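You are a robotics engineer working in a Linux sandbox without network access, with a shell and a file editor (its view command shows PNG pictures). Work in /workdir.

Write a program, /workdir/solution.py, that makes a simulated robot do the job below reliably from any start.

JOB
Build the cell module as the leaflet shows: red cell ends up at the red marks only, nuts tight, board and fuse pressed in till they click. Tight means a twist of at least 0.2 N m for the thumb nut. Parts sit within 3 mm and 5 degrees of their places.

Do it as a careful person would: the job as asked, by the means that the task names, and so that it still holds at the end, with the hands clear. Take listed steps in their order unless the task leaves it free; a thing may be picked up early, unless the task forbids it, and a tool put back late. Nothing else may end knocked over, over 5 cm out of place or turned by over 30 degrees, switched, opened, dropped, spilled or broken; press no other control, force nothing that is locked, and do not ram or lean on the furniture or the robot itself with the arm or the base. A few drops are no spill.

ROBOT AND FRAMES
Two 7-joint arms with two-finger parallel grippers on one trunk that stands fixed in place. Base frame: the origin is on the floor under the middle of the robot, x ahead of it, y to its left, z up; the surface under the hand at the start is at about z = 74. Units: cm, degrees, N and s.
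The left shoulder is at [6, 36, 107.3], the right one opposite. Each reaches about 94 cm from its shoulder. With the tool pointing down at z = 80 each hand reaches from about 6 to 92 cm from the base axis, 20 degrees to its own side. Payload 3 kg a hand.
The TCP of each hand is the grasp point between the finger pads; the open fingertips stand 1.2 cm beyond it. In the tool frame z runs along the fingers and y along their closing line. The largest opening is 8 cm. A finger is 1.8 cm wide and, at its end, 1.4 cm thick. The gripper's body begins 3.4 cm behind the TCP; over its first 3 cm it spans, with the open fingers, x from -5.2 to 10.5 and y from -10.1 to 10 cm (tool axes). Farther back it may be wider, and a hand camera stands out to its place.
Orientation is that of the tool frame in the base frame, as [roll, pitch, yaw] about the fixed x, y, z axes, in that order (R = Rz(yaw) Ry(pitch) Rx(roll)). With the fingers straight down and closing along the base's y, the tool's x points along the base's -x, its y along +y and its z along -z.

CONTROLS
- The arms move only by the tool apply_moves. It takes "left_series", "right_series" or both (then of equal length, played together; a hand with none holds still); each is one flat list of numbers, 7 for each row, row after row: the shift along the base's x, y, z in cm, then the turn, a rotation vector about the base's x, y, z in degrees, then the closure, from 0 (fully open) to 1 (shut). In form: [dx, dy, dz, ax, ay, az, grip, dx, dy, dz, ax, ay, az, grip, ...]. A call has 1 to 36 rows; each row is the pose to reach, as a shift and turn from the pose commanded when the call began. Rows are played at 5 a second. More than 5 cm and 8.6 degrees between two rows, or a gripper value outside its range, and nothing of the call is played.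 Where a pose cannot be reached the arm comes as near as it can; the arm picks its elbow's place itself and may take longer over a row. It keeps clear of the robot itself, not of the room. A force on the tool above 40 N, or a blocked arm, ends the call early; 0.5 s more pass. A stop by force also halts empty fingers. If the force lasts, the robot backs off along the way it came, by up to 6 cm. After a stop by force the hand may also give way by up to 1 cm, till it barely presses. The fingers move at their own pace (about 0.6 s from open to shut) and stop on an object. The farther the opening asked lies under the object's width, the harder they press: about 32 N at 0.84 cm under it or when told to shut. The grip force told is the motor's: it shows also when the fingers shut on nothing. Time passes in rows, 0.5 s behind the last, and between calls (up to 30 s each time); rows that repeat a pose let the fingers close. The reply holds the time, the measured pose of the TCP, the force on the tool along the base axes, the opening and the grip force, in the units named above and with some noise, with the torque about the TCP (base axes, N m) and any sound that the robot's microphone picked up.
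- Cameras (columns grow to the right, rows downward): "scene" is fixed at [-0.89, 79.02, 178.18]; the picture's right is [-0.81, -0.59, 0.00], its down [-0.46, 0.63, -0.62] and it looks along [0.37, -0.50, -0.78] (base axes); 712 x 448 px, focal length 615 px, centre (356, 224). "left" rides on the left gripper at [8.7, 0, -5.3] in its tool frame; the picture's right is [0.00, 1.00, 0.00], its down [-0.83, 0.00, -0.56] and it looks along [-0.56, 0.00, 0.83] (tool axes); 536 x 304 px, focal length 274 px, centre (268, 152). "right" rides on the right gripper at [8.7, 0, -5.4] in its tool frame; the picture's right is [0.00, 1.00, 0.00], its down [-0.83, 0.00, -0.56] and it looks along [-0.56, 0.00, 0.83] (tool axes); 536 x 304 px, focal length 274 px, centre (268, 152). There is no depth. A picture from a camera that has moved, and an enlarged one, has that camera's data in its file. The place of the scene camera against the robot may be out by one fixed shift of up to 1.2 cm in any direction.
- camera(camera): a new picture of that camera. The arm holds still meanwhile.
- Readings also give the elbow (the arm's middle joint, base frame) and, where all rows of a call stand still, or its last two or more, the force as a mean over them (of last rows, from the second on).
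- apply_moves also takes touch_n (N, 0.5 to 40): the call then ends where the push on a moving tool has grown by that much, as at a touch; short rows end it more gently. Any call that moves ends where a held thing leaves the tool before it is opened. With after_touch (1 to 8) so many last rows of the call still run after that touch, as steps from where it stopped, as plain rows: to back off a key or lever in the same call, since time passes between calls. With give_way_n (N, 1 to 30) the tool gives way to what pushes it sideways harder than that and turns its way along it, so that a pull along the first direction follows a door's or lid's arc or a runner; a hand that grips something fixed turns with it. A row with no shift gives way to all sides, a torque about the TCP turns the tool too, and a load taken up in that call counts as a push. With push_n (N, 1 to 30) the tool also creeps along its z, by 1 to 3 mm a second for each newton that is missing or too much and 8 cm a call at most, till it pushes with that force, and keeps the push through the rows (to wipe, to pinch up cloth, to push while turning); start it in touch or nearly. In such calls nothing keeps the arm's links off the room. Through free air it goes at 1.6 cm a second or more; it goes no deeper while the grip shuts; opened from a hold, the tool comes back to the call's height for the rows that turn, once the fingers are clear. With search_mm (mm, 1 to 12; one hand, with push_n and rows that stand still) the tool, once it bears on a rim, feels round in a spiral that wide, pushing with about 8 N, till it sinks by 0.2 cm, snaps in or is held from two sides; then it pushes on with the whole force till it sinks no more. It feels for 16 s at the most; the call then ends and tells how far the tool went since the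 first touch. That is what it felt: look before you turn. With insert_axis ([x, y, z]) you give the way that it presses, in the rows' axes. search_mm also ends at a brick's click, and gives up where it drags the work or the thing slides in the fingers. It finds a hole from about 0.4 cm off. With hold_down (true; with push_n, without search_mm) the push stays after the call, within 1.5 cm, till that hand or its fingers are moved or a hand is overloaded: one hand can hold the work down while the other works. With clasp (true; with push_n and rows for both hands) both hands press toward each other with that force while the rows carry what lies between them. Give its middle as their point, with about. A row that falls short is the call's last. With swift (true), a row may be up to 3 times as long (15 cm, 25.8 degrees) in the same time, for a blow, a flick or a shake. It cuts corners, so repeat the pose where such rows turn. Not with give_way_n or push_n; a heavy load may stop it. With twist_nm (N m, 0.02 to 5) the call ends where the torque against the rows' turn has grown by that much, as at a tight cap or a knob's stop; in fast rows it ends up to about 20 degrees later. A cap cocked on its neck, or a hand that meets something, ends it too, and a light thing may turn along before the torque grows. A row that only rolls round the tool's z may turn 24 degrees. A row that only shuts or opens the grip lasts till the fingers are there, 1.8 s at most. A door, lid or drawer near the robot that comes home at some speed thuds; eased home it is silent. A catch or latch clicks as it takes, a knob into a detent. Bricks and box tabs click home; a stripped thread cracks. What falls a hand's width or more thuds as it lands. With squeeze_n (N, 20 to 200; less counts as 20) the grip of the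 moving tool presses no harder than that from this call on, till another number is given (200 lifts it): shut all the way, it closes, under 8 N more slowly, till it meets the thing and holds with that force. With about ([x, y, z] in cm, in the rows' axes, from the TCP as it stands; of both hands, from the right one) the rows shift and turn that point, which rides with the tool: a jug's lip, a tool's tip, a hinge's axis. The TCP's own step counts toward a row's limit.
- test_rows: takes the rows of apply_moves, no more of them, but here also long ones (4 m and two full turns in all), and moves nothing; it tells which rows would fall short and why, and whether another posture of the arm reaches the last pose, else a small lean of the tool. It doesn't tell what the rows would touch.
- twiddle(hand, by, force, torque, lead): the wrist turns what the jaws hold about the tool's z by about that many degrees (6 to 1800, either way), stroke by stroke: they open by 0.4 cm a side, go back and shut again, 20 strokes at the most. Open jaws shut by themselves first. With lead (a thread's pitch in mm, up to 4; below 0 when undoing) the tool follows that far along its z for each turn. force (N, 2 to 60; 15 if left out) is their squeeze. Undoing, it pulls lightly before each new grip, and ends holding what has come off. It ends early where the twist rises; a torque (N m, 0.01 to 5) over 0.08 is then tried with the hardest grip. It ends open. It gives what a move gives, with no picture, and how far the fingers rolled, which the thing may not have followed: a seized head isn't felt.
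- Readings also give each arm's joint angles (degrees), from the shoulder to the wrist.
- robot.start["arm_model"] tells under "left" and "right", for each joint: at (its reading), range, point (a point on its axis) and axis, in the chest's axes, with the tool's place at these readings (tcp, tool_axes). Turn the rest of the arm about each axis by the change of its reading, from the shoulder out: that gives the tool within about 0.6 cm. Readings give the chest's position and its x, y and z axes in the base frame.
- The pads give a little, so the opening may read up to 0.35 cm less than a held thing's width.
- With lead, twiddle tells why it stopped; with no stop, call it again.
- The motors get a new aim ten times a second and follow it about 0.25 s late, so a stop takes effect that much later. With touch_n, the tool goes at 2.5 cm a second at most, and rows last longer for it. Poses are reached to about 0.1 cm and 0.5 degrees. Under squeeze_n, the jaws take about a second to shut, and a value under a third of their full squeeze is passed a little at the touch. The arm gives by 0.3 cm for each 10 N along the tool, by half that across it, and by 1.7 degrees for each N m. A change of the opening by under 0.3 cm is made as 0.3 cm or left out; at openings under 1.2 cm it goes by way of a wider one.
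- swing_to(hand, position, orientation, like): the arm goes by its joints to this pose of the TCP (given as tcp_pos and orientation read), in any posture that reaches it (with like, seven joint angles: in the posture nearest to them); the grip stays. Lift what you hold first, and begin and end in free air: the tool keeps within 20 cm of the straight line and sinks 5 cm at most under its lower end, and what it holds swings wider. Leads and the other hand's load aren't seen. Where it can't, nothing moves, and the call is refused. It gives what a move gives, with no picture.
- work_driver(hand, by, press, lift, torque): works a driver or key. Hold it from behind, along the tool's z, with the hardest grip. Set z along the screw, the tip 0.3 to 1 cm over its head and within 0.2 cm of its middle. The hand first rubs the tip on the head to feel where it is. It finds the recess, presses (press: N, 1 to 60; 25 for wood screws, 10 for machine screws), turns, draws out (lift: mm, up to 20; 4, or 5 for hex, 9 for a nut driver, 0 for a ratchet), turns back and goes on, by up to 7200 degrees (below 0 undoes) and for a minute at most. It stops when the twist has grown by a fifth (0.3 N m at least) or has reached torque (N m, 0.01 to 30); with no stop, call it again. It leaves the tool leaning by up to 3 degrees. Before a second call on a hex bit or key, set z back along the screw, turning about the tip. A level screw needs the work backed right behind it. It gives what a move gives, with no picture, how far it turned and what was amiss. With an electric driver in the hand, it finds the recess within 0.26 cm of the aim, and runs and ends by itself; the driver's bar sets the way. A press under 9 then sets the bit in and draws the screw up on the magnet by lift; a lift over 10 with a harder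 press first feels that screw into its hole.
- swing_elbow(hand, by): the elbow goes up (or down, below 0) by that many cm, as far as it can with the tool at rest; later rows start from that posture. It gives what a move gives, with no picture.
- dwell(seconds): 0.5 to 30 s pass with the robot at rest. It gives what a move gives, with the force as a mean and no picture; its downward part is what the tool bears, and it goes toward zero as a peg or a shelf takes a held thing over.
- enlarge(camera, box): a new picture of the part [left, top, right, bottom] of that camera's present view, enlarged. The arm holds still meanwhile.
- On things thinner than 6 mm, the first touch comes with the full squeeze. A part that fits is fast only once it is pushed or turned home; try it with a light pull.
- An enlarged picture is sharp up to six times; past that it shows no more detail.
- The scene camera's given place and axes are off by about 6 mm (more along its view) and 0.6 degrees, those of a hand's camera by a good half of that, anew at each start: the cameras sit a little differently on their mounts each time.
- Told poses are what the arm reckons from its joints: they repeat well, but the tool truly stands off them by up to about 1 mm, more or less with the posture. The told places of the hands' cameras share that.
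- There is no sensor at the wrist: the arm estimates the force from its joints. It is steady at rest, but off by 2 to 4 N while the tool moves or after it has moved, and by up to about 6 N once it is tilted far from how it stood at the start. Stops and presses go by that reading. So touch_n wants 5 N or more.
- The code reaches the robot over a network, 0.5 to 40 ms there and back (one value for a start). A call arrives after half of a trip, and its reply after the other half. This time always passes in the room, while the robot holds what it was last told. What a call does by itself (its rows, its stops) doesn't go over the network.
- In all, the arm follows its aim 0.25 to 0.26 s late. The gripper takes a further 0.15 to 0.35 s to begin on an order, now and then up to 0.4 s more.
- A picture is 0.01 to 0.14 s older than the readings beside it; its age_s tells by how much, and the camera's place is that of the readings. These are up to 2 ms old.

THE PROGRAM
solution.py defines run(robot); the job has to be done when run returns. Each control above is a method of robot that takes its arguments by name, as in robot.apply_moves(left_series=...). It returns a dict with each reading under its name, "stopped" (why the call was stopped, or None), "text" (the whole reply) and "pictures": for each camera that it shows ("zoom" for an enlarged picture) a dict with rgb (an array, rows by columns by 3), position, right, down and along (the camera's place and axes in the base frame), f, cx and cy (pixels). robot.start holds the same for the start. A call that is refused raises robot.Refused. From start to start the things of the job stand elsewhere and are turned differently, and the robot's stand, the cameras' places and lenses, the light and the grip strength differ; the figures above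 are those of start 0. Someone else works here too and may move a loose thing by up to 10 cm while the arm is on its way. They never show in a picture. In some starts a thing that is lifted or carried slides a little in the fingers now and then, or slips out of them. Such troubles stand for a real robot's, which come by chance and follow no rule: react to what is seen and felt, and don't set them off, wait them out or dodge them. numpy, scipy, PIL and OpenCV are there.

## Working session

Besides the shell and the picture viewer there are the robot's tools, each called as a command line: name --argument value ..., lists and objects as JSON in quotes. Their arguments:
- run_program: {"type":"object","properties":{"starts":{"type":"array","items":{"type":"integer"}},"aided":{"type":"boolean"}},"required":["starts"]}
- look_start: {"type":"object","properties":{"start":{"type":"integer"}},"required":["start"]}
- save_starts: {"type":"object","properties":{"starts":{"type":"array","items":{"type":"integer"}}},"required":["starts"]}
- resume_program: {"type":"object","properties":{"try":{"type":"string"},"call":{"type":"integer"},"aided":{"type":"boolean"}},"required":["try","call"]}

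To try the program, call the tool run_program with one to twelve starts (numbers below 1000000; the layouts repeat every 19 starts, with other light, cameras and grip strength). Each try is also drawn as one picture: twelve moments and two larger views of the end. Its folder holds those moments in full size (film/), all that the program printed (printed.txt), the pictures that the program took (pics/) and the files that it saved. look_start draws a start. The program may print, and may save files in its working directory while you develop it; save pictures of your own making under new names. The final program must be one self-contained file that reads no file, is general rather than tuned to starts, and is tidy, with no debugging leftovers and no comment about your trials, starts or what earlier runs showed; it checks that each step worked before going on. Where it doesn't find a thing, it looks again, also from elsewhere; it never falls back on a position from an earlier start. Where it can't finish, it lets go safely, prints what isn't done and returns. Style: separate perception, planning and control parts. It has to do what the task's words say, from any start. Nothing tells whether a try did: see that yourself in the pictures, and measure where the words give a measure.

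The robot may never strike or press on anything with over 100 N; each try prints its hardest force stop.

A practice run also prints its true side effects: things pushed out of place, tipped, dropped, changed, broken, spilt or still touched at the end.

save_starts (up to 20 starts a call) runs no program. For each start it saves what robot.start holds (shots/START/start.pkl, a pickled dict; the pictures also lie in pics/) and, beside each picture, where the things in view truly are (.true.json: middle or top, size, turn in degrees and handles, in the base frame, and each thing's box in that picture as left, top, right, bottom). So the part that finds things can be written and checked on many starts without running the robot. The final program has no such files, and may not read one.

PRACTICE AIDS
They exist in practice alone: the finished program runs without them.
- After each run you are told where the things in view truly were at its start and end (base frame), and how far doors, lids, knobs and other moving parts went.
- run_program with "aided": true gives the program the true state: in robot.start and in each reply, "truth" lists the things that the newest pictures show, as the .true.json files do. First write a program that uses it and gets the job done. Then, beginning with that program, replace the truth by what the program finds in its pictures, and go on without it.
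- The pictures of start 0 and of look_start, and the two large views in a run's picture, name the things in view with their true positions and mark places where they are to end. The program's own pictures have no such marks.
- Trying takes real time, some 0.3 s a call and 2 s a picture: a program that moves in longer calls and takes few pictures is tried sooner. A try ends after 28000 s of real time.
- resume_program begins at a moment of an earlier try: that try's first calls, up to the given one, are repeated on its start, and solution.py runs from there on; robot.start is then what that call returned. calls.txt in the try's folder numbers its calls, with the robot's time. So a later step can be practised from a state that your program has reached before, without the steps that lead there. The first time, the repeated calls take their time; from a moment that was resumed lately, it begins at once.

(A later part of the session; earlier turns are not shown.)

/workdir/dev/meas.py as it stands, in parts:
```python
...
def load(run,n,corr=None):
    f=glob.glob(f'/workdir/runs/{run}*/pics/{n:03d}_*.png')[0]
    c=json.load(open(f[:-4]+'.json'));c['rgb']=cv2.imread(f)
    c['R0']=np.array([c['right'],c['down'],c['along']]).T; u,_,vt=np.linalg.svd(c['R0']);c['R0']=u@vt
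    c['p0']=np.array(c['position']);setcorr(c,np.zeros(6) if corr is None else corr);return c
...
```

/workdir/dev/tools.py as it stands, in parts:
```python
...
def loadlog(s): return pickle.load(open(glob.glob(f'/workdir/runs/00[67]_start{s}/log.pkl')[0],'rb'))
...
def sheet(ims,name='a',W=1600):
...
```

```bash
cd /workdir; cat src/20_vision.py; cat dev/tools.py
```

```text
# ======================================================================================
# Perception: pictures and model fitting
# ======================================================================================

def colour_space(rgb):
    """Log colours as (damped brightness, red-green, yellow-blue): shadows change little in it."""
    mix = np.array([[0.35, 0.35, 0.35], [0.707, -0.707, 0.0], [0.408, 0.408, -0.816]], np.float32)
    return np.log(np.asarray(rgb, np.float32) + 14.0) @ mix.T


def nudged(pose, step):
    """The pose moved by a shift (cm) and a turn (degrees) in its own axes."""
    return pose @ shift(*step[:3]) @ turn(*step[3:])


def offset_from(origin, pose):
    relative = inverse(origin) @ pose
    return np.append(relative[:3, 3], rotation_between(np.eye(4), relative))


class Body:
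    """A shape at a pose."""

    def __init__(self, shape, pose):
        self.shape, self.pose = shape, pose

    @property
    def position(self):
        return self.pose[:3, 3]


class Mount:
    """How a hand camera truly sits, as a pose relative to its told place."""

    def __init__(self):
        self.pose = np.eye(4)


class Picture:
    """A hand camera's picture, with the bodies that ride on the hand at that moment."""

    def __init__(self, data, mount, riders=()):
        self.rgb, self.mount, self.riders = np.asarray(data["rgb"]), mount, list(riders)
        self.focal, self.centre = float(data["f"]), np.array([data["cx"], data["cy"]], float)
        self.size = np.array(self.rgb.shape[1::-1])
        self.told = shift(*data["position"])
        axes = np.column_stack([data["right"], data["down"], data["along"]])
        self.told[:3, :3] = Rotation.from_matrix(axes).as_matrix()
        self.wobble = Mount()
        self.colours = colour_space(self.rgb)
        self._blurred = {}

    @property
    def pose(self):
        return self.told @ self.mount.pose @ self.wobble.pose

    def project(self, points):
        local = apply(inverse(self.pose), points)
        return self.centre + self.focal * local[..., :2] / np.maximum(local[..., 2:], 1e-3)

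    def rays(self, pixels):
        flat = (np.asarray(pixels, float) - self.centre) / self.focal
        return unit(np.concatenate([flat, np.ones_like(flat[..., :1])], -1)) @ self.pose[:3, :3].T

    def on_level(self, pixels, z):
        """Where the pixels' rays meet the level plane at height z."""
        origin, rays = self.pose[:3, 3], self.rays(pixels)
        return origin + rays * (z - origin[2]) / np.minimum(rays[..., 2:], -1e-3)

    def shows(self, pixels, margin=0.0):
        return ((pixels > margin) & (pixels < self.size - margin)).all(-1)

    def sample(self, pixels, blur):
        blur = round(blur * 2) / 2
        if blur not in self._blurred:
            self._blurred[blur] = cv2.GaussianBlur(self.colours, (0, 0), blur)
        grid = (pixels - 0.5).astype(np.float32)
        return cv2.remap(self._blurred[blur], grid[..., 0], grid[..., 1], cv2.INTER_LINEAR,
                         borderMode=cv2.BORDER_REPLICATE)

    def trace(self, pixels, bodies):
        """What the model shows at the pixels: depth, paint and the upward part of the normal."""
        origin, rays = self.pose[:3, 3], self.rays(pixels)
        depth = (TABLE_Z - origin[2]) / np.minimum(rays[:, 2], -1e-3)
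        paint, upward = np.full(len(rays), PAINT_INDEX["table"]), np.ones(len(rays))
        for body in [*bodies, *self.riders]:
            back = inverse(body.pose)
            its_depth, its_paint, normal = body.shape.cast(apply(back, origin), rays @ back[:3, :3].T)
            nearer = its_depth < depth
            depth[nearer], paint[nearer] = its_depth[nearer], its_paint[nearer]
            upward[nearer] = normal[nearer] @ body.pose[2, :3]
        return depth, paint, upward


class Edges:
    """The edge points of a body that a picture should show, with the colour step across each."""

    MOST = 700

    def __init__(self, picture, body, others):
        self.picture, self.body = picture, body
        shape = body.shape
        eye = apply(inverse(body.pose), picture.pose[:3, 3])
        sight = eye - shape.points
        front_a, front_b = (sight * shape.face_a).sum(1) > 0, (sight * shape.face_b).sum(1) > 0
        chosen = np.nonzero(np.where(shape.upright, front_a != front_b, front_a | front_b))[0]
        chosen = chosen[picture.shows(picture.project(apply(body.pose, shape.points[chosen])), 4)]
        self.index = chosen[::len(chosen) // (2 * self.MOST) + 1]
        pixels, normals = self.locate()
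        bodies = [body] + [other for other in others if other is not body]
        depth, paint, upward = picture.trace(np.vstack([pixels - 1.2 * normals, pixels + 1.2 * normals]), bodies)
        shade = 0.5 + 0.5 * np.clip(upward, 0, 1)
        before, after = np.split(colour_space(PAINT_RGB[paint] * shade[:, None]), 2)
        own_depth = np.linalg.norm(sight[self.index], axis=1)
        slack = 0.1 + 5 * own_depth / picture.focal
        nearest = np.minimum(*np.split(depth, 2))
        touches = np.minimum(*np.split(np.abs(depth - np.tile(own_depth, 2)), 2)) < slack
        known = np.logical_and(*np.split(paint != PAINT_INDEX["unknown"], 2))
        step = after - before
        usable = known & touches & (nearest > own_depth - slack) & (np.linalg.norm(step, axis=1) > 0.25)
        same_paint = np.equal(*np.split(paint, 2))
        self.index, self.step = self.index[usable], step[usable]
        self.trust = np.where(same_paint, 0.3, 1.0)[usable]

    def locate(self):
        shape, pose = self.body.shape, self.body.pose
        points = shape.points[self.index]
        pixels = self.picture.project(apply(pose, points))
        along = unit(self.picture.project(apply(pose, points + 0.01 * shape.tangents[self.index])) - pixels)
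        return pixels, along[:, ::-1] * [1, -1]

    def match(self, reach):
        """Looks across each edge point, up to reach pixels either way, for its colour step."""
        pixels, self.normals = self.locate()
        self.found, self.targets = np.zeros(len(pixels), bool), pixels
        if not len(pixels):
            return
        stride = max(0.5, reach / 16)
        offsets = np.arange(-np.ceil(reach / stride) - 2, np.ceil(reach / stride) + 3) * stride
        blur = max(1.0, stride)
        profile = self.picture.sample(pixels[:, None] + offsets[:, None] * self.normals[:, None], blur)
        slope = (profile[:, 2:] - profile[:, :-2]) * (2.5 * blur / (2 * stride))
        response = np.einsum("nkc,nc->nk", slope, unit(self.step))
        response *= np.clip(response / (np.linalg.norm(slope, axis=2) + 1e-6), 0, 1)
        left, middle, right = response[:, :-2], response[:, 1:-1], response[:, 2:]
        offsets = offsets[2:-2]
        enough = np.minimum(0.12 * np.linalg.norm(self.step, axis=1, keepdims=True), 0.1) + 0.02
        peaks = (middle >= left) & (middle > right) & (middle > enough)
        best = np.where(peaks, np.sqrt(np.abs(middle)) * np.exp(-0.5 * (offsets / reach) ** 2), 0).argmax(1)
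        pick = np.arange(len(best)), best
        bend = np.minimum(left[pick] - 2 * middle[pick] + right[pick], -1e-9)
        distance = offsets[best] + stride * np.clip(0.5 * (left[pick] - right[pick]) / bend, -1, 1)
        self.found, self.targets = peaks[pick], pixels + distance[:, None] * self.normals

    def errors(self):
        """The pixel errors of the matched points, and their slopes by a step of the body and of the camera."""
        points = self.body.shape.points[self.index]
        relative = inverse(self.picture.pose) @ self.body.pose
        seen = apply(relative, points)
        flat = seen[:, :2] / seen[:, 2:]
        error = ((self.targets - self.picture.centre - self.picture.focal * flat) * self.normals).sum(1)
        pull = np.column_stack([self.normals, -(self.normals * flat).sum(1)]) * self.picture.focal / seen[:, 2:]
        own_pull = pull @ relative[:3, :3]
        by_body = np.hstack([own_pull, np.radians(np.cross(points, own_pull))])
        return error, by_body, -np.hstack([pull, np.radians(np.cross(seen, pull))])

    def support(self, pixels=1.5):
        """Weight of the edge points that the picture confirms, and of all that it should show."""
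        self.match(2 * pixels)
        good = self.found & (np.abs(self.errors()[0]) < pixels)
        return self.trust[good].sum(), self.trust.sum()


def fit(pictures, spreads, others=(), reach=0.6, rounds=6):
    """Moves bodies and camera mounts until the models' edges lie on those in the pictures.

    spreads maps each thing that may move to the doubt about its present pose (three shifts, three
    turns, in its own axes); reach is how far off it may be at first. Returns the share of the
    expected edges that the pictures confirm.
    """
    things = list(spreads)
    bodies = [thing for thing in things if isinstance(thing, Body)]
    priors = [thing.pose for thing in things]
    stiffness = np.concatenate([1 / np.square(spreads[thing]) for thing in things])
    for number in range(rounds):
        if number % 2 == 0:
            sets = [Edges(picture, body, [*bodies, *others]) for picture in pictures for body in bodies]
        scales = []
        for edges in sets:
            widest = max(3.0, reach * edges.picture.focal / length(edges.body.position - edges.picture.pose[:3, 3]))
            scales.append(widest * (3.0 / widest) ** min(1.0, number / max(1, rounds - 2)))
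            edges.match(scales[-1])
        for softness in (0.6, 0.35, 0.2):
            matrix = np.diag(stiffness)
            vector = -stiffness * np.concatenate([offset_from(p, t.pose) for p, t in zip(priors, things)])
            for edges, scale in zip(sets, scales):
                error, by_body, by_camera = edges.errors()
                slopes = np.zeros((len(error), 6 * len(things)))
                for thing in (edges.body, edges.picture.mount, edges.picture.wobble):
                    if thing in spreads:
                        slopes[:, 6 * things.index(thing):][:, :6] = by_body if thing is edges.body else by_camera
                weight = edges.found * edges.trust / (1 + (error / (softness * scale)) ** 2) ** 2 / (0.5 * scale) ** 2
                matrix += slopes.T @ (slopes * weight[:, None])
                vector += slopes.T @ (weight * error)
            for thing, step in zip(things, np.linalg.solve(matrix, vector).reshape(-1, 6)):
                thing.pose = nudged(thing.pose, step)
    return agreement(pictures, bodies, others)


def agreement(pictures, bodies, others=(), tolerance=0.06):
    """The share of the bodies' expected edges that the pictures show within the tolerance."""
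    confirmed, expected = 0.0, 0.0
    for picture, body in itertools.product(pictures, bodies):
        pixels = max(1.2, tolerance * picture.focal / length(body.position - picture.pose[:3, 3]))
        good, total = Edges(picture, body, [*bodies, *others]).support(pixels)
        confirmed, expected = confirmed + good, expected + total
    return confirmed / max(expected, 15.0)

import glob,pickle,json,sys,time,os
for f in sorted(glob.glob('/workdir/src/*.py')): exec(compile(open(f).read(),f,'exec'))
np.set_printoptions(precision=3,suppress=True,linewidth=160)
def loadpic(run,n,mount=None):
    f=glob.glob(f'/workdir/runs/{run}*/pics/{n:03d}_*.png')[0]
    c=json.load(open(f[:-4]+'.json'));c['rgb']=cv2.imread(f)[...,::-1].copy()
    return Picture(c,mount or Mount())
def loadlog(s): return pickle.load(open(glob.glob(f'/workdir/runs/00[67]_start{s}/log.pkl')[0],'rb'))
def draw(pic,bodies,others=(),sc=2,crop=True,rot=True,gamma=0.75):
    im=cv2.resize(pic.rgb[...,::-1],None,fx=sc,fy=sc,interpolation=cv2.INTER_CUBIC)
    im=(255*(im/255.)**gamma).astype(np.uint8);al=[]
    for b in bodies:
        e=Edges(pic,b,[*bodies,*others]);e.match(3);er=e.errors()[0];px,_=e.locate();al.append(px)
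        for p,f,r in zip(px,e.found,er):
            cv2.circle(im,(int(p[0]*sc),int(p[1]*sc)),1,(0,255,0) if f and abs(r)<1.2 else (255,0,255),-1)
    al=np.vstack(al)
    if crop and len(al):
        a=np.maximum(0,(al.min(0)-12)*sc).astype(int);b=((al.max(0)+12)*sc).astype(int);im=im[a[1]:b[1],a[0]:b[0]]
    return im[::-1,::-1].copy() if rot else im
def sheet(ims,name='a',W=1600):
    rows=[];row=[];w=0
    for im in ims:
        if row and w+im.shape[1]>W: rows.append(row);row=[];w=0
        row.append(im);w+=im.shape[1]
    rows.append(row);W=max(sum(i.shape[1] for i in r) for r in rows);out=[]
    for r in rows:
        H=max(i.shape[0] for i in r);M=np.zeros((H,W,3),np.uint8);x=0
        for i in r: M[:i.shape[0],x:x+i.shape[1]]=i;x+=i.shape[1]
        out.append(M)
    cv2.imwrite(f'/workdir/v/{name}.png',np.vstack(out))
def ortho(pic,pose,xr,yr,s=40,gamma=0.65):
    xs=np.arange(xr[0],xr[1],1/s);ys=np.arange(yr[1],yr[0],-1/s);X,Y=np.meshgrid(xs,ys)
    uv=(pic.project(apply(pose,np.stack([X,Y,0*X],-1)))-.5).astype(np.float32)
    im=cv2.remap(pic.rgb[...,::-1].copy(),uv[...,0],uv[...,1],cv2.INTER_CUBIC);im=(255*(im/255.)**gamma).astype(np.uint8)
    for x in range(int(np.ceil(xr[0])),int(xr[1])+1):
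        cv2.putText(im,str(x),(int((x-xr[0])*s)-4,10),0,.35,(0,255,255),1)
        for y in range(int(np.ceil(yr[0])),int(yr[1])+1): cv2.drawMarker(im,(int(round((x-xr[0])*s)),int(round((yr[1]-y)*s))),(0,255,255),0,5)
    for y in range(int(np.ceil(yr[0])),int(yr[1])+1): cv2.putText(im,str(y),(0,int((yr[1]-y)*s)+4),0,.35,(0,255,255),1)
    return im
def refine(maker,par,free,groups,iters=5,reach0=8,spacing=.25,verbose=True,mounts=False):
    """groups: list of (pictures, body, body spread, others). Refines geometry parameters."""
    def pts(sh,ref):
        out=[]
        for (s,e,*_),(s0,e0,*_) in zip(sh.edges,ref.edges):
            n=max(1,round(length(e0-s0)/spacing));out.append(s+(e-s)*((np.arange(n)+.5)/n)[:,None])
        return np.vstack(out)
    for it in range(iters):
        sh=Shape(maker(**par),spacing);D=[(pts(Shape(maker(**{**par,k:par[k]+1e-3}),spacing),sh)-sh.points)/1e-3 for k in free]
        mts=list({id(p.mount):p.mount for g in groups for p in g[0]}.values()) if mounts else [];reach=max(2.5,reach0*0.65**it);n=len(free)+6*len(groups)+6*len(mts);S=[];Er=[];W=[]
        pri=np.concatenate([np.full(len(free),1/.3**2)]+[1/np.square(g[2]) for g in groups]+[1/np.square([.5]*3+[.5]*3) for m in mts])
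        for gi,(pics,b,sp,oth) in enumerate(groups):
            b.shape=sh
            for p in pics:
                e=Edges(p,b,oth);e.match(reach);er,jb,jc=e.errors();J=np.zeros((len(er),n))
                for k in range(len(free)): J[:,k]=(jb[:,:3]*D[k][e.index]).sum(1)
                if mts: J[:,len(free)+6*len(groups)+6*mts.index(p.mount):][:,:6]=jc
                J[:,len(free)+6*gi:][:,:6]=jb;S.append(J);Er.append(er);W.append(e.found*e.trust)
        J=np.vstack(S);er=np.concatenate(Er);w0=np.concatenate(W);x=np.zeros(n)
        for soft in(1,.6,.4,.3,.3):
            w=w0/(1+((er-J@x)/(soft*reach))**2)**2;x=np.linalg.solve(J.T@(J*w[:,None])+np.diag(pri),J.T@(w*er))
        for k,m in enumerate(mts): m.pose=nudged(m.pose,x[len(free)+6*len(groups)+6*k:][:6])
        for k,name in enumerate(free): par[name]+=x[k]
        for gi,g in enumerate(groups): g[1].pose=nudged(g[1].pose,x[len(free)+6*gi:][:6])
    sh=Shape(maker(**par),spacing)
    for g in groups: g[1].shape=sh
    if verbose: print({k:round(float(v),3) for k,v in par.items()},'med err',np.median(np.abs(er-J@x)[w0>0]).round(2))
def calib(s,side,extra=(),verbose=True):
    log,tr=loadlog(s);b=tr[0];m=Mount()
    pics=[Picture(c,m) for t,sd,c,_ in log if sd==side]
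    for p in extra: p.mount=m
    pics+=list(extra)
    B=Body(BASE,flat_pose(*b['centre'][:2],b['yaw']))
    sp={B:[.5,.5,.1,.05,.05,1],m:[.2,.2,.5]+[.3]*3}
    fit(pics,sp,reach=.6,rounds=6)
    sc=fit(pics,{**sp,**{p.wobble:[.025]*3+[.05]*3 for p in pics}},reach=.1,rounds=3)
    if verbose: print(s,side,round(sc,2),B.position-[*b['centre'][:2],74],round(wrap(yaw_of(B.pose)-b['yaw']),2),offset_from(np.eye(4),m.pose))
    return m,B
```

```bash
cd /workdir; cat dev/m3.py; cat dev/lib0.py; cat solution.py; cat dev/mont.py; ls runs; ls start0/pics shots/0 shots/0/pics
```

```text
exec(open('/workdir/dev/tools.py').read())
import inspect
log=pickle.load(open('/workdir/runs/008_start13/log.pkl','rb'))
M={s:calib(13,s)[0] for s in('left','right')}
G=lambda t:[Picture(c,M[s]) for tt,s,c in log if tt==t]
for t in 'fuse stand board bar short long'.split(): print(t,[p.told[:3,3].round(0) for p in G(t)])
def fuse(w=1.46,h=2.1,t=.9,bi=.42,bo=1.22,bl=1.28):
    return [box(-w,w,-t/2,t/2,0,h,'red',.1),box(bi,bo,-.04,.04,-bl,0,'silver'),box(-bo,-bi,-.04,.04,-bl,0,'silver')]
def stand(L=2.5,W=2.0,t=.3,rl=1.9,ri=.15,ro=.75,h=1.55):
    return [box(-L,L,-W,W,0,t,'black'),box(-rl,rl,ri,ro,t,h,'black'),box(-rl,rl,-ro,-ri,t,h,'black')]
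def board(L=4.2,W=1.7,t=.16,x0=-4.05,x1=-2.85,cw=1.45,ch=1.0,f0=-2.5,f1=4.1,fw=1.68,fh=1.35):
    return [box(-L,L,-W,W,0,t,'board'),box(x0,x1,-cw,cw,t,ch,'yellow',.08),box(f0,f1,-fw,fw,t,fh,'fins')]
def bar(L=11.35,W=2.4,t=.8,cr=.8,hx=10.25,hr=.36,p0=-5.92,p1=-4.94,p2=.96,p3=1.94,pw=1.38,ph=1.1,y1=-3.8,yw=1.2,fx=5.65,fa=.65,fb=1.75,fh=2.1,sa=.16,sb=1.33,bx=-2.0,ci=4.25,cy=1.76,ct=.25,ch=1.7):
    P=[box(-L,L,-W,W,0,t,'white',cr),disc(hx,0,hr,t,t+FILM,'hole'),disc(-hx,0,hr,t,t+FILM,'hole'),box(p0,p1,-pw,pw,t,ph,'black'),box(p2,p3,-pw,pw,t,ph,'black'),box(p1,y1,-yw,yw,t,t+FILM,'yellow'),
       box(fx-fa,fx+fa,-fb,fb,t,fh,'black',.15),box(fx-sa,fx+sa,-sb,sb,fh,fh+FILM,'hole')]
    for a in(-1,1):
        for b in(-1,1):
            P+=[box(*sorted([bx+a*ci,bx+a*(ci+ct)]),*sorted([b*.8,b*(cy+ct)]),t,ch,'white'),box(*sorted([bx+a*(ci-1.05),bx+a*ci]),*sorted([b*cy,b*(cy+ct)]),t,ch,'white')]
    return P
def short(L=7.55,W=1.35,h=1.4,pl=1.7,pw=.5,pp=4.96):
    return [box(-L,L,-W,W,0,h,'blue',.1)]+[box(k*pp-pl,k*pp+pl,-pw,pw,h,h+FILM,'silver',pw*.98) for k in(-1,0,1)]
def long(L=8.8,W=1.35,h=1.4,pl=1.7,pw=.5,pp=4.96,x0=1.24):
    return [box(-L,L,-W,W,0,h,'orange',.1)]+[box(x0+k*pp-pl,x0+k*pp+pl,-pw,pw,h,h+FILM,'silver',pw*.98) for k in(-1,0,1)]
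def nut(r=1.35,h=1.2,hr=.36): return [disc(0,0,r,0,h,'yellow'),disc(0,0,hr,h,h+FILM,'hole')]
def cell(r=1.05,rr=1.05,h=6.9,b=5.6,br=.5,bh=6.95,foot=.05): return [disc(0,0,r,foot,b,'green'),disc(0,0,rr,b,h,'red'),disc(0,0,br,h,bh,'silver')]
def tray(L=9.8,W=8.1,t=.4,cr=.6): return [box(-L,L,-W,W,0,t,'tray',cr)]+[box(5*i-7.5-1.45,5*i-7.5+1.45,4*j-6-1.45,4*j-6+1.45,t,1.5,'unknown') for i in range(4) for j in range(4)]
def leaf(W=20.7,H=30,lean=30,z0=0): return [box(0,.3,-W,W,0,H,'white',pose=shift(z=z0)@turn(y=lean))]
flat=[.5,.5,.02,.01,.01,3]
jobs={'fuse':(fuse,flat_pose(72.7,-33.6,-57,74.45)@turn(x=90)@shift(z=-1),[.5,.02,.5,.01,3,.01],'w h t bi bo bl'),
'stand':(stand,flat_pose(65.2,-33.9,0),flat,'L W t rl ri ro h'),'board':(board,flat_pose(62.9,-18.2,-88),flat,'L W x0 x1 cw ch f0 f1 fw fh'),
'bar':(bar,flat_pose(56.5,-29.3,-90),flat,'L W t cr hx hr p0 p1 p2 p3 pw ph y1 yw fx fa fb fh sa sb bx ci cy ct ch'),'short':(short,flat_pose(48.2,-24.2,-89),flat,'L W h pl pw pp'),'long':(long,flat_pose(40.9,-29.5,79),flat,'L W h pl pw pp x0'),
'nut':(nut,flat_pose(50.1,7.9,0),flat,'r h hr'),'cell':(cell,flat_pose(49.2,42.8,0),flat,'r rr h b br bh foot'),'tray':(tray,flat_pose(53.6,23.9,0),flat,'L W t cr'),'leaf':(leaf,flat_pose(67.7,0,0),flat,'W H lean')}
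ims=[]
for t,(mk,pose,sp,free) in jobs.items():
    par={k:v.default for k,v in inspect.signature(mk).parameters.items()};pics=G(t)
    best=None
    for a in ((0,180) if t=='fuse' else (0,)):
        B=Body(Shape(mk(**par),.25 if t in('leaf','bar','tray') else .1),shift(*pose[:3,3])@turn(z=a)@shift(*-pose[:3,3])@pose if a else pose)
        if a: B.pose=flat_pose(72.7,-33.6,-57+a,74.45)@turn(x=90)@shift(z=-1)
        sc=fit(pics,{B:sp},reach=1.0,rounds=8)
        if best is None or sc>best[0]: best=(sc,B)
    B=best[1];print(t,round(best[0],2),end=' ')
    refine(mk,par,free.split(),[(pics,B,sp,[])],iters=7,reach0=10 if t!='leaf' else 25,spacing=.25 if t in('leaf','bar','tray') else .1)
    print('   ',B.position,yaw_of(B.pose),agreement(pics,[B]))
    if t in('fuse','stand','board','bar','leaf','cell'): ims+=[draw(p,[B],sc=1) for p in pics[1:3]]
sheet(ims)
import numpy as np, cv2, pickle, json
from scipy.spatial.transform import Rotation as Rot
def Rof(o): return Rot.from_euler('xyz',o,degrees=True).as_matrix()
def Rz(a): return Rot.from_euler('z',a,degrees=True).as_matrix()
def Ry(a): return Rot.from_euler('y',a,degrees=True).as_matrix()
def Rx(a): return Rot.from_euler('x',a,degrees=True).as_matrix()
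DOWN=np.diag([-1.,1,-1])
class Arm:
    def __init__(s,robot,side):
        s.r=robot;s.side=side;st=robot.start
        s.p=np.array(st[side+'_tcp_pos'],float);s.R=Rof(st[side+'_orientation']);s.g=0
    def go(s,p,R=None,g=None,step=4.5,**kw):
        p=np.array(p,float);R=s.R if R is None else R; g=s.g if g is None else g
        rv=Rot.from_matrix(R@s.R.T).as_rotvec(degrees=True);d=p-s.p
        n=int(max(1,np.ceil(np.linalg.norm(d)/step),np.ceil(np.linalg.norm(rv)/8)))
        rows=[]
        for i in range(1,n+1): rows+=list(d*i/n)+list(rv*i/n)+[g]
        o=s.r.apply_moves(**{s.side+'_series':[float(x) for x in rows]},**kw)
        s.p=p;s.R=R;s.g=g
        if o['stopped']: print('STOP',o['stopped']); s.p=np.array(o[s.side+'_tcp_pos']);s.R=Rof(o[s.side+'_orientation'])
        return o
    def view(s,target,dist,yaw=0,pitch=0):
        R=Rz(yaw)@Ry(pitch)@DOWN
        al=R@np.array([-.56,0,.83]);c=np.array(target)-al*dist
        return s.go(c-R@np.array([8.7,0,-5.3]),R)
import numpy as np, cv2, pickle, json
from scipy.spatial.transform import Rotation as Rot
def Rof(o): return Rot.from_euler('xyz',o,degrees=True).as_matrix()
def Rz(a): return Rot.from_euler('z',a,degrees=True).as_matrix()
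def Ry(a): return Rot.from_euler('y',a,degrees=True).as_matrix()
def Rx(a): return Rot.from_euler('x',a,degrees=True).as_matrix()
DOWN=np.diag([-1.,1,-1])
class Arm:
    def __init__(s,robot,side):
        s.r=robot;s.side=side;st=robot.start
        s.p=np.array(st[side+'_tcp_pos'],float);s.R=Rof(st[side+'_orientation']);s.g=0
    def go(s,p,R=None,g=None,step=4.5,**kw):
        p=np.array(p,float);R=s.R if R is None else R; g=s.g if g is None else g
        rv=Rot.from_matrix(R@s.R.T).as_rotvec(degrees=True);d=p-s.p
        n=int(max(1,np.ceil(np.linalg.norm(d)/step),np.ceil(np.linalg.norm(rv)/8)))
        rows=[]
        for i in range(1,n+1): rows+=list(d*i/n)+list(rv*i/n)+[g]
        o=s.r.apply_moves(**{s.side+'_series':[float(x) for x in rows]},**kw)
        s.p=p;s.R=R;s.g=g
        if o['stopped']: print('STOP',o['stopped']); s.p=np.array(o[s.side+'_tcp_pos']);s.R=Rof(o[s.side+'_orientation'])
        return o
    def view(s,target,dist,yaw=0,pitch=0):
        R=Rz(yaw)@Ry(pitch)@DOWN
        al=R@np.array([-.56,0,.83]);c=np.array(target)-al*dist
        return s.go(c-R@np.array([8.7,0,-5.3]),R)
def run(robot):
    L=Arm(robot,'left');R=Arm(robot,'right');log=[]
    def shot(A,tag,P,dist,yaw,pitch,k):
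        A.view(P,dist,yaw,pitch)
        c=robot.enlarge(camera=A.side,box=[268-268/k,152-152/k,268+268/k,152+152/k])['pictures']['zoom'];log.append((tag,A.side,c))
    L.go([40,40,112]);R.go([50,-30,105])
    for tag,P,k,views in(('fuse',[73.2,-33.9,74.5],4.5,((0,25),(0,-15),(50,-5),(-50,0))),('stand',[65.4,-33.9,74.8],4,((0,25),(0,-15),(60,-10),(-50,0))),
        ('board',[63.2,-18.2,74.7],3,((0,25),(0,-15),(70,-10),(-30,0))),('bar',[56.6,-29.3,75],1.6,((0,25),(0,-15),(80,0),(-60,0))),
        ('short',[48.2,-24.2,75],2,((0,25),(0,-15),(80,0),(-60,0))),('long',[40.9,-29.5,75],1.8,((0,25),(30,-5),(80,0),(-60,0)))):
        for yaw,pitch in views: shot(R,tag,P,21,yaw,pitch,k)
    R.go([45,-30,110],DOWN)
    for tag,P,k,d,views in(('nut',[50.2,7.9,74.6],4,21,((0,25),(0,-10),(-70,-10))),('tray',[53.6,23.9,75],1.5,30,((0,25),(0,-10),(-70,-10))),
        ('cell',[49.2,42.8,78],2.8,21,((0,25),(0,-15),(-70,-15))),('leaf',[72,0,86],1,50,((0,-15),(-60,-15),(-85,-20)))):
        for yaw,pitch in views: shot(L,tag,P,d,yaw,pitch,k)
    pickle.dump(log,open('log.pkl','wb'))
import sys,cv2,numpy as np
# usage: mont.py out cols scale files...
out=sys.argv[1];cols=int(sys.argv[2]);sc=float(sys.argv[3]);fs=sys.argv[4:]
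ims=[]
for f in fs:
    rot=f.endswith('@'); f=f.rstrip('@')
    im=cv2.imread(f)
    if rot: im=im[::-1,::-1].copy()
    im=cv2.resize(im,None,fx=sc,fy=sc,interpolation=cv2.INTER_CUBIC if sc>=1 else cv2.INTER_AREA)
    cv2.putText(im,f.split('/')[-1][:-4],(4,14),0,0.45,(0,255,255),1); ims.append(im)
H=max(i.shape[0] for i in ims);W=max(i.shape[1] for i in ims)
rows=-(-len(ims)//cols);M=np.zeros((rows*H,cols*W,3),np.uint8)
for k,i in enumerate(ims): M[k//cols*H:k//cols*H+i.shape[0],k%cols*W:k%cols*W+i.shape[1]]=i
cv2.imwrite(out,M)
002_start1
003_start1
004_start1
005_start4
006_start0
006_start1
006_start2
006_start3
006_start4
006_start5
006_start6
006_start7
006_start8
006_start9
007_start10
007_start11
007_start12
007_start13
007_start14
007_start15
007_start16
007_start17
007_start18
008_start13
shots/0:
pics
start.pkl

shots/0/pics:
000_left.json
000_left.png
000_left.true.json
000_right.json
000_right.png
000_right.true.json
000_scene.json
000_scene.png
000_scene.true.json

start0/pics:
000_left.json
000_left.png
000_right.json
000_right.png
000_scene.json
000_scene.png
```

View /workdir/start0/pics/000_scene.png

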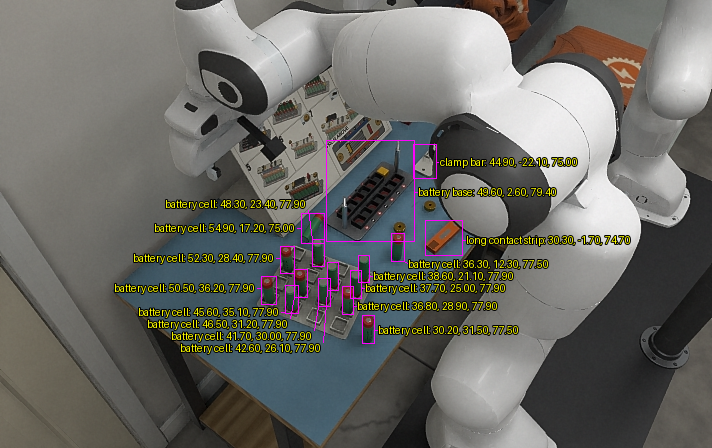

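```bash
cd /workdir; cat > dev/s1.py <<'E'
exec(open('/workdir/dev/tools.py').read())
ims=[]
for s in map(int,sys.argv[1:]):
    log,tr=loadlog(s)
    for t,sd,c,_ in log:
        if t=='s': ims.append(c['rgb'][::-1,::-1,::-1].copy())
sheet(ims,W=1100)
E
python3 dev/s1.py 0 12
```

```text
(no output)
```

View /workdir/v/a.png

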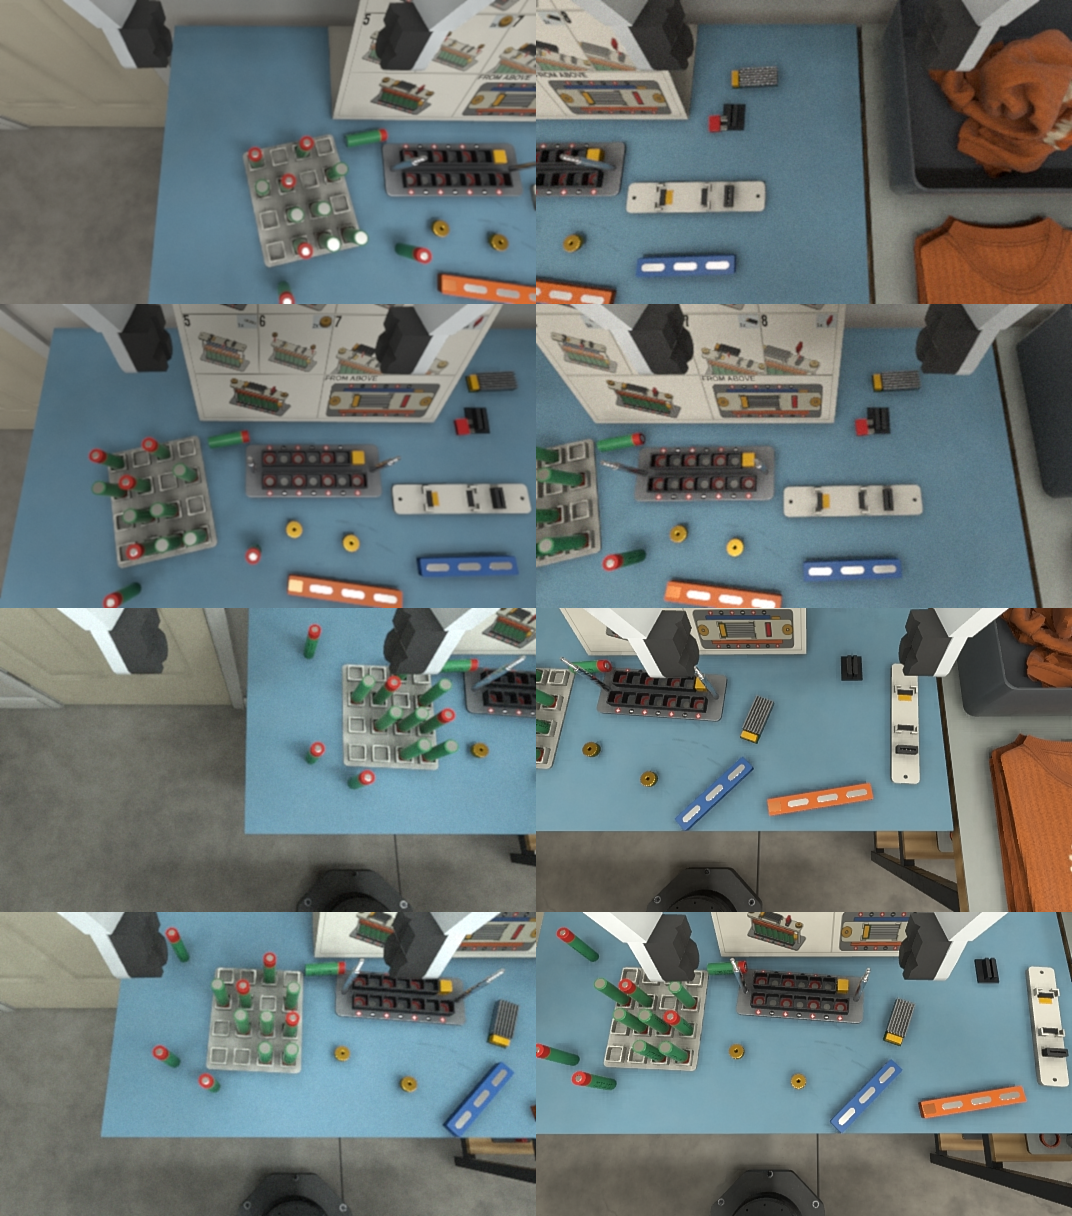

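```bash
cd /workdir
cat > dev/s2.py <<'E'
exec(open('/workdir/dev/tools.py').read())
log=pickle.load(open('/workdir/runs/008_start13/log.pkl','rb'))
ims=[]
for t,ks in dict(fuse=(1,2),stand=(2,),board=(1,2),bar=(2,),long=(2,),nut=(1,),cell=(1,),tray=(1,),leaf=(0,1)).items():
    P=[c for tt,s,c in log if tt==t]
    ims+=[P[k]['rgb'][::-1,::-1,::-1].copy() for k in ks]
sheet(ims,W=1620)
E
python3 dev/s2.py
```

```text
(no output)
```

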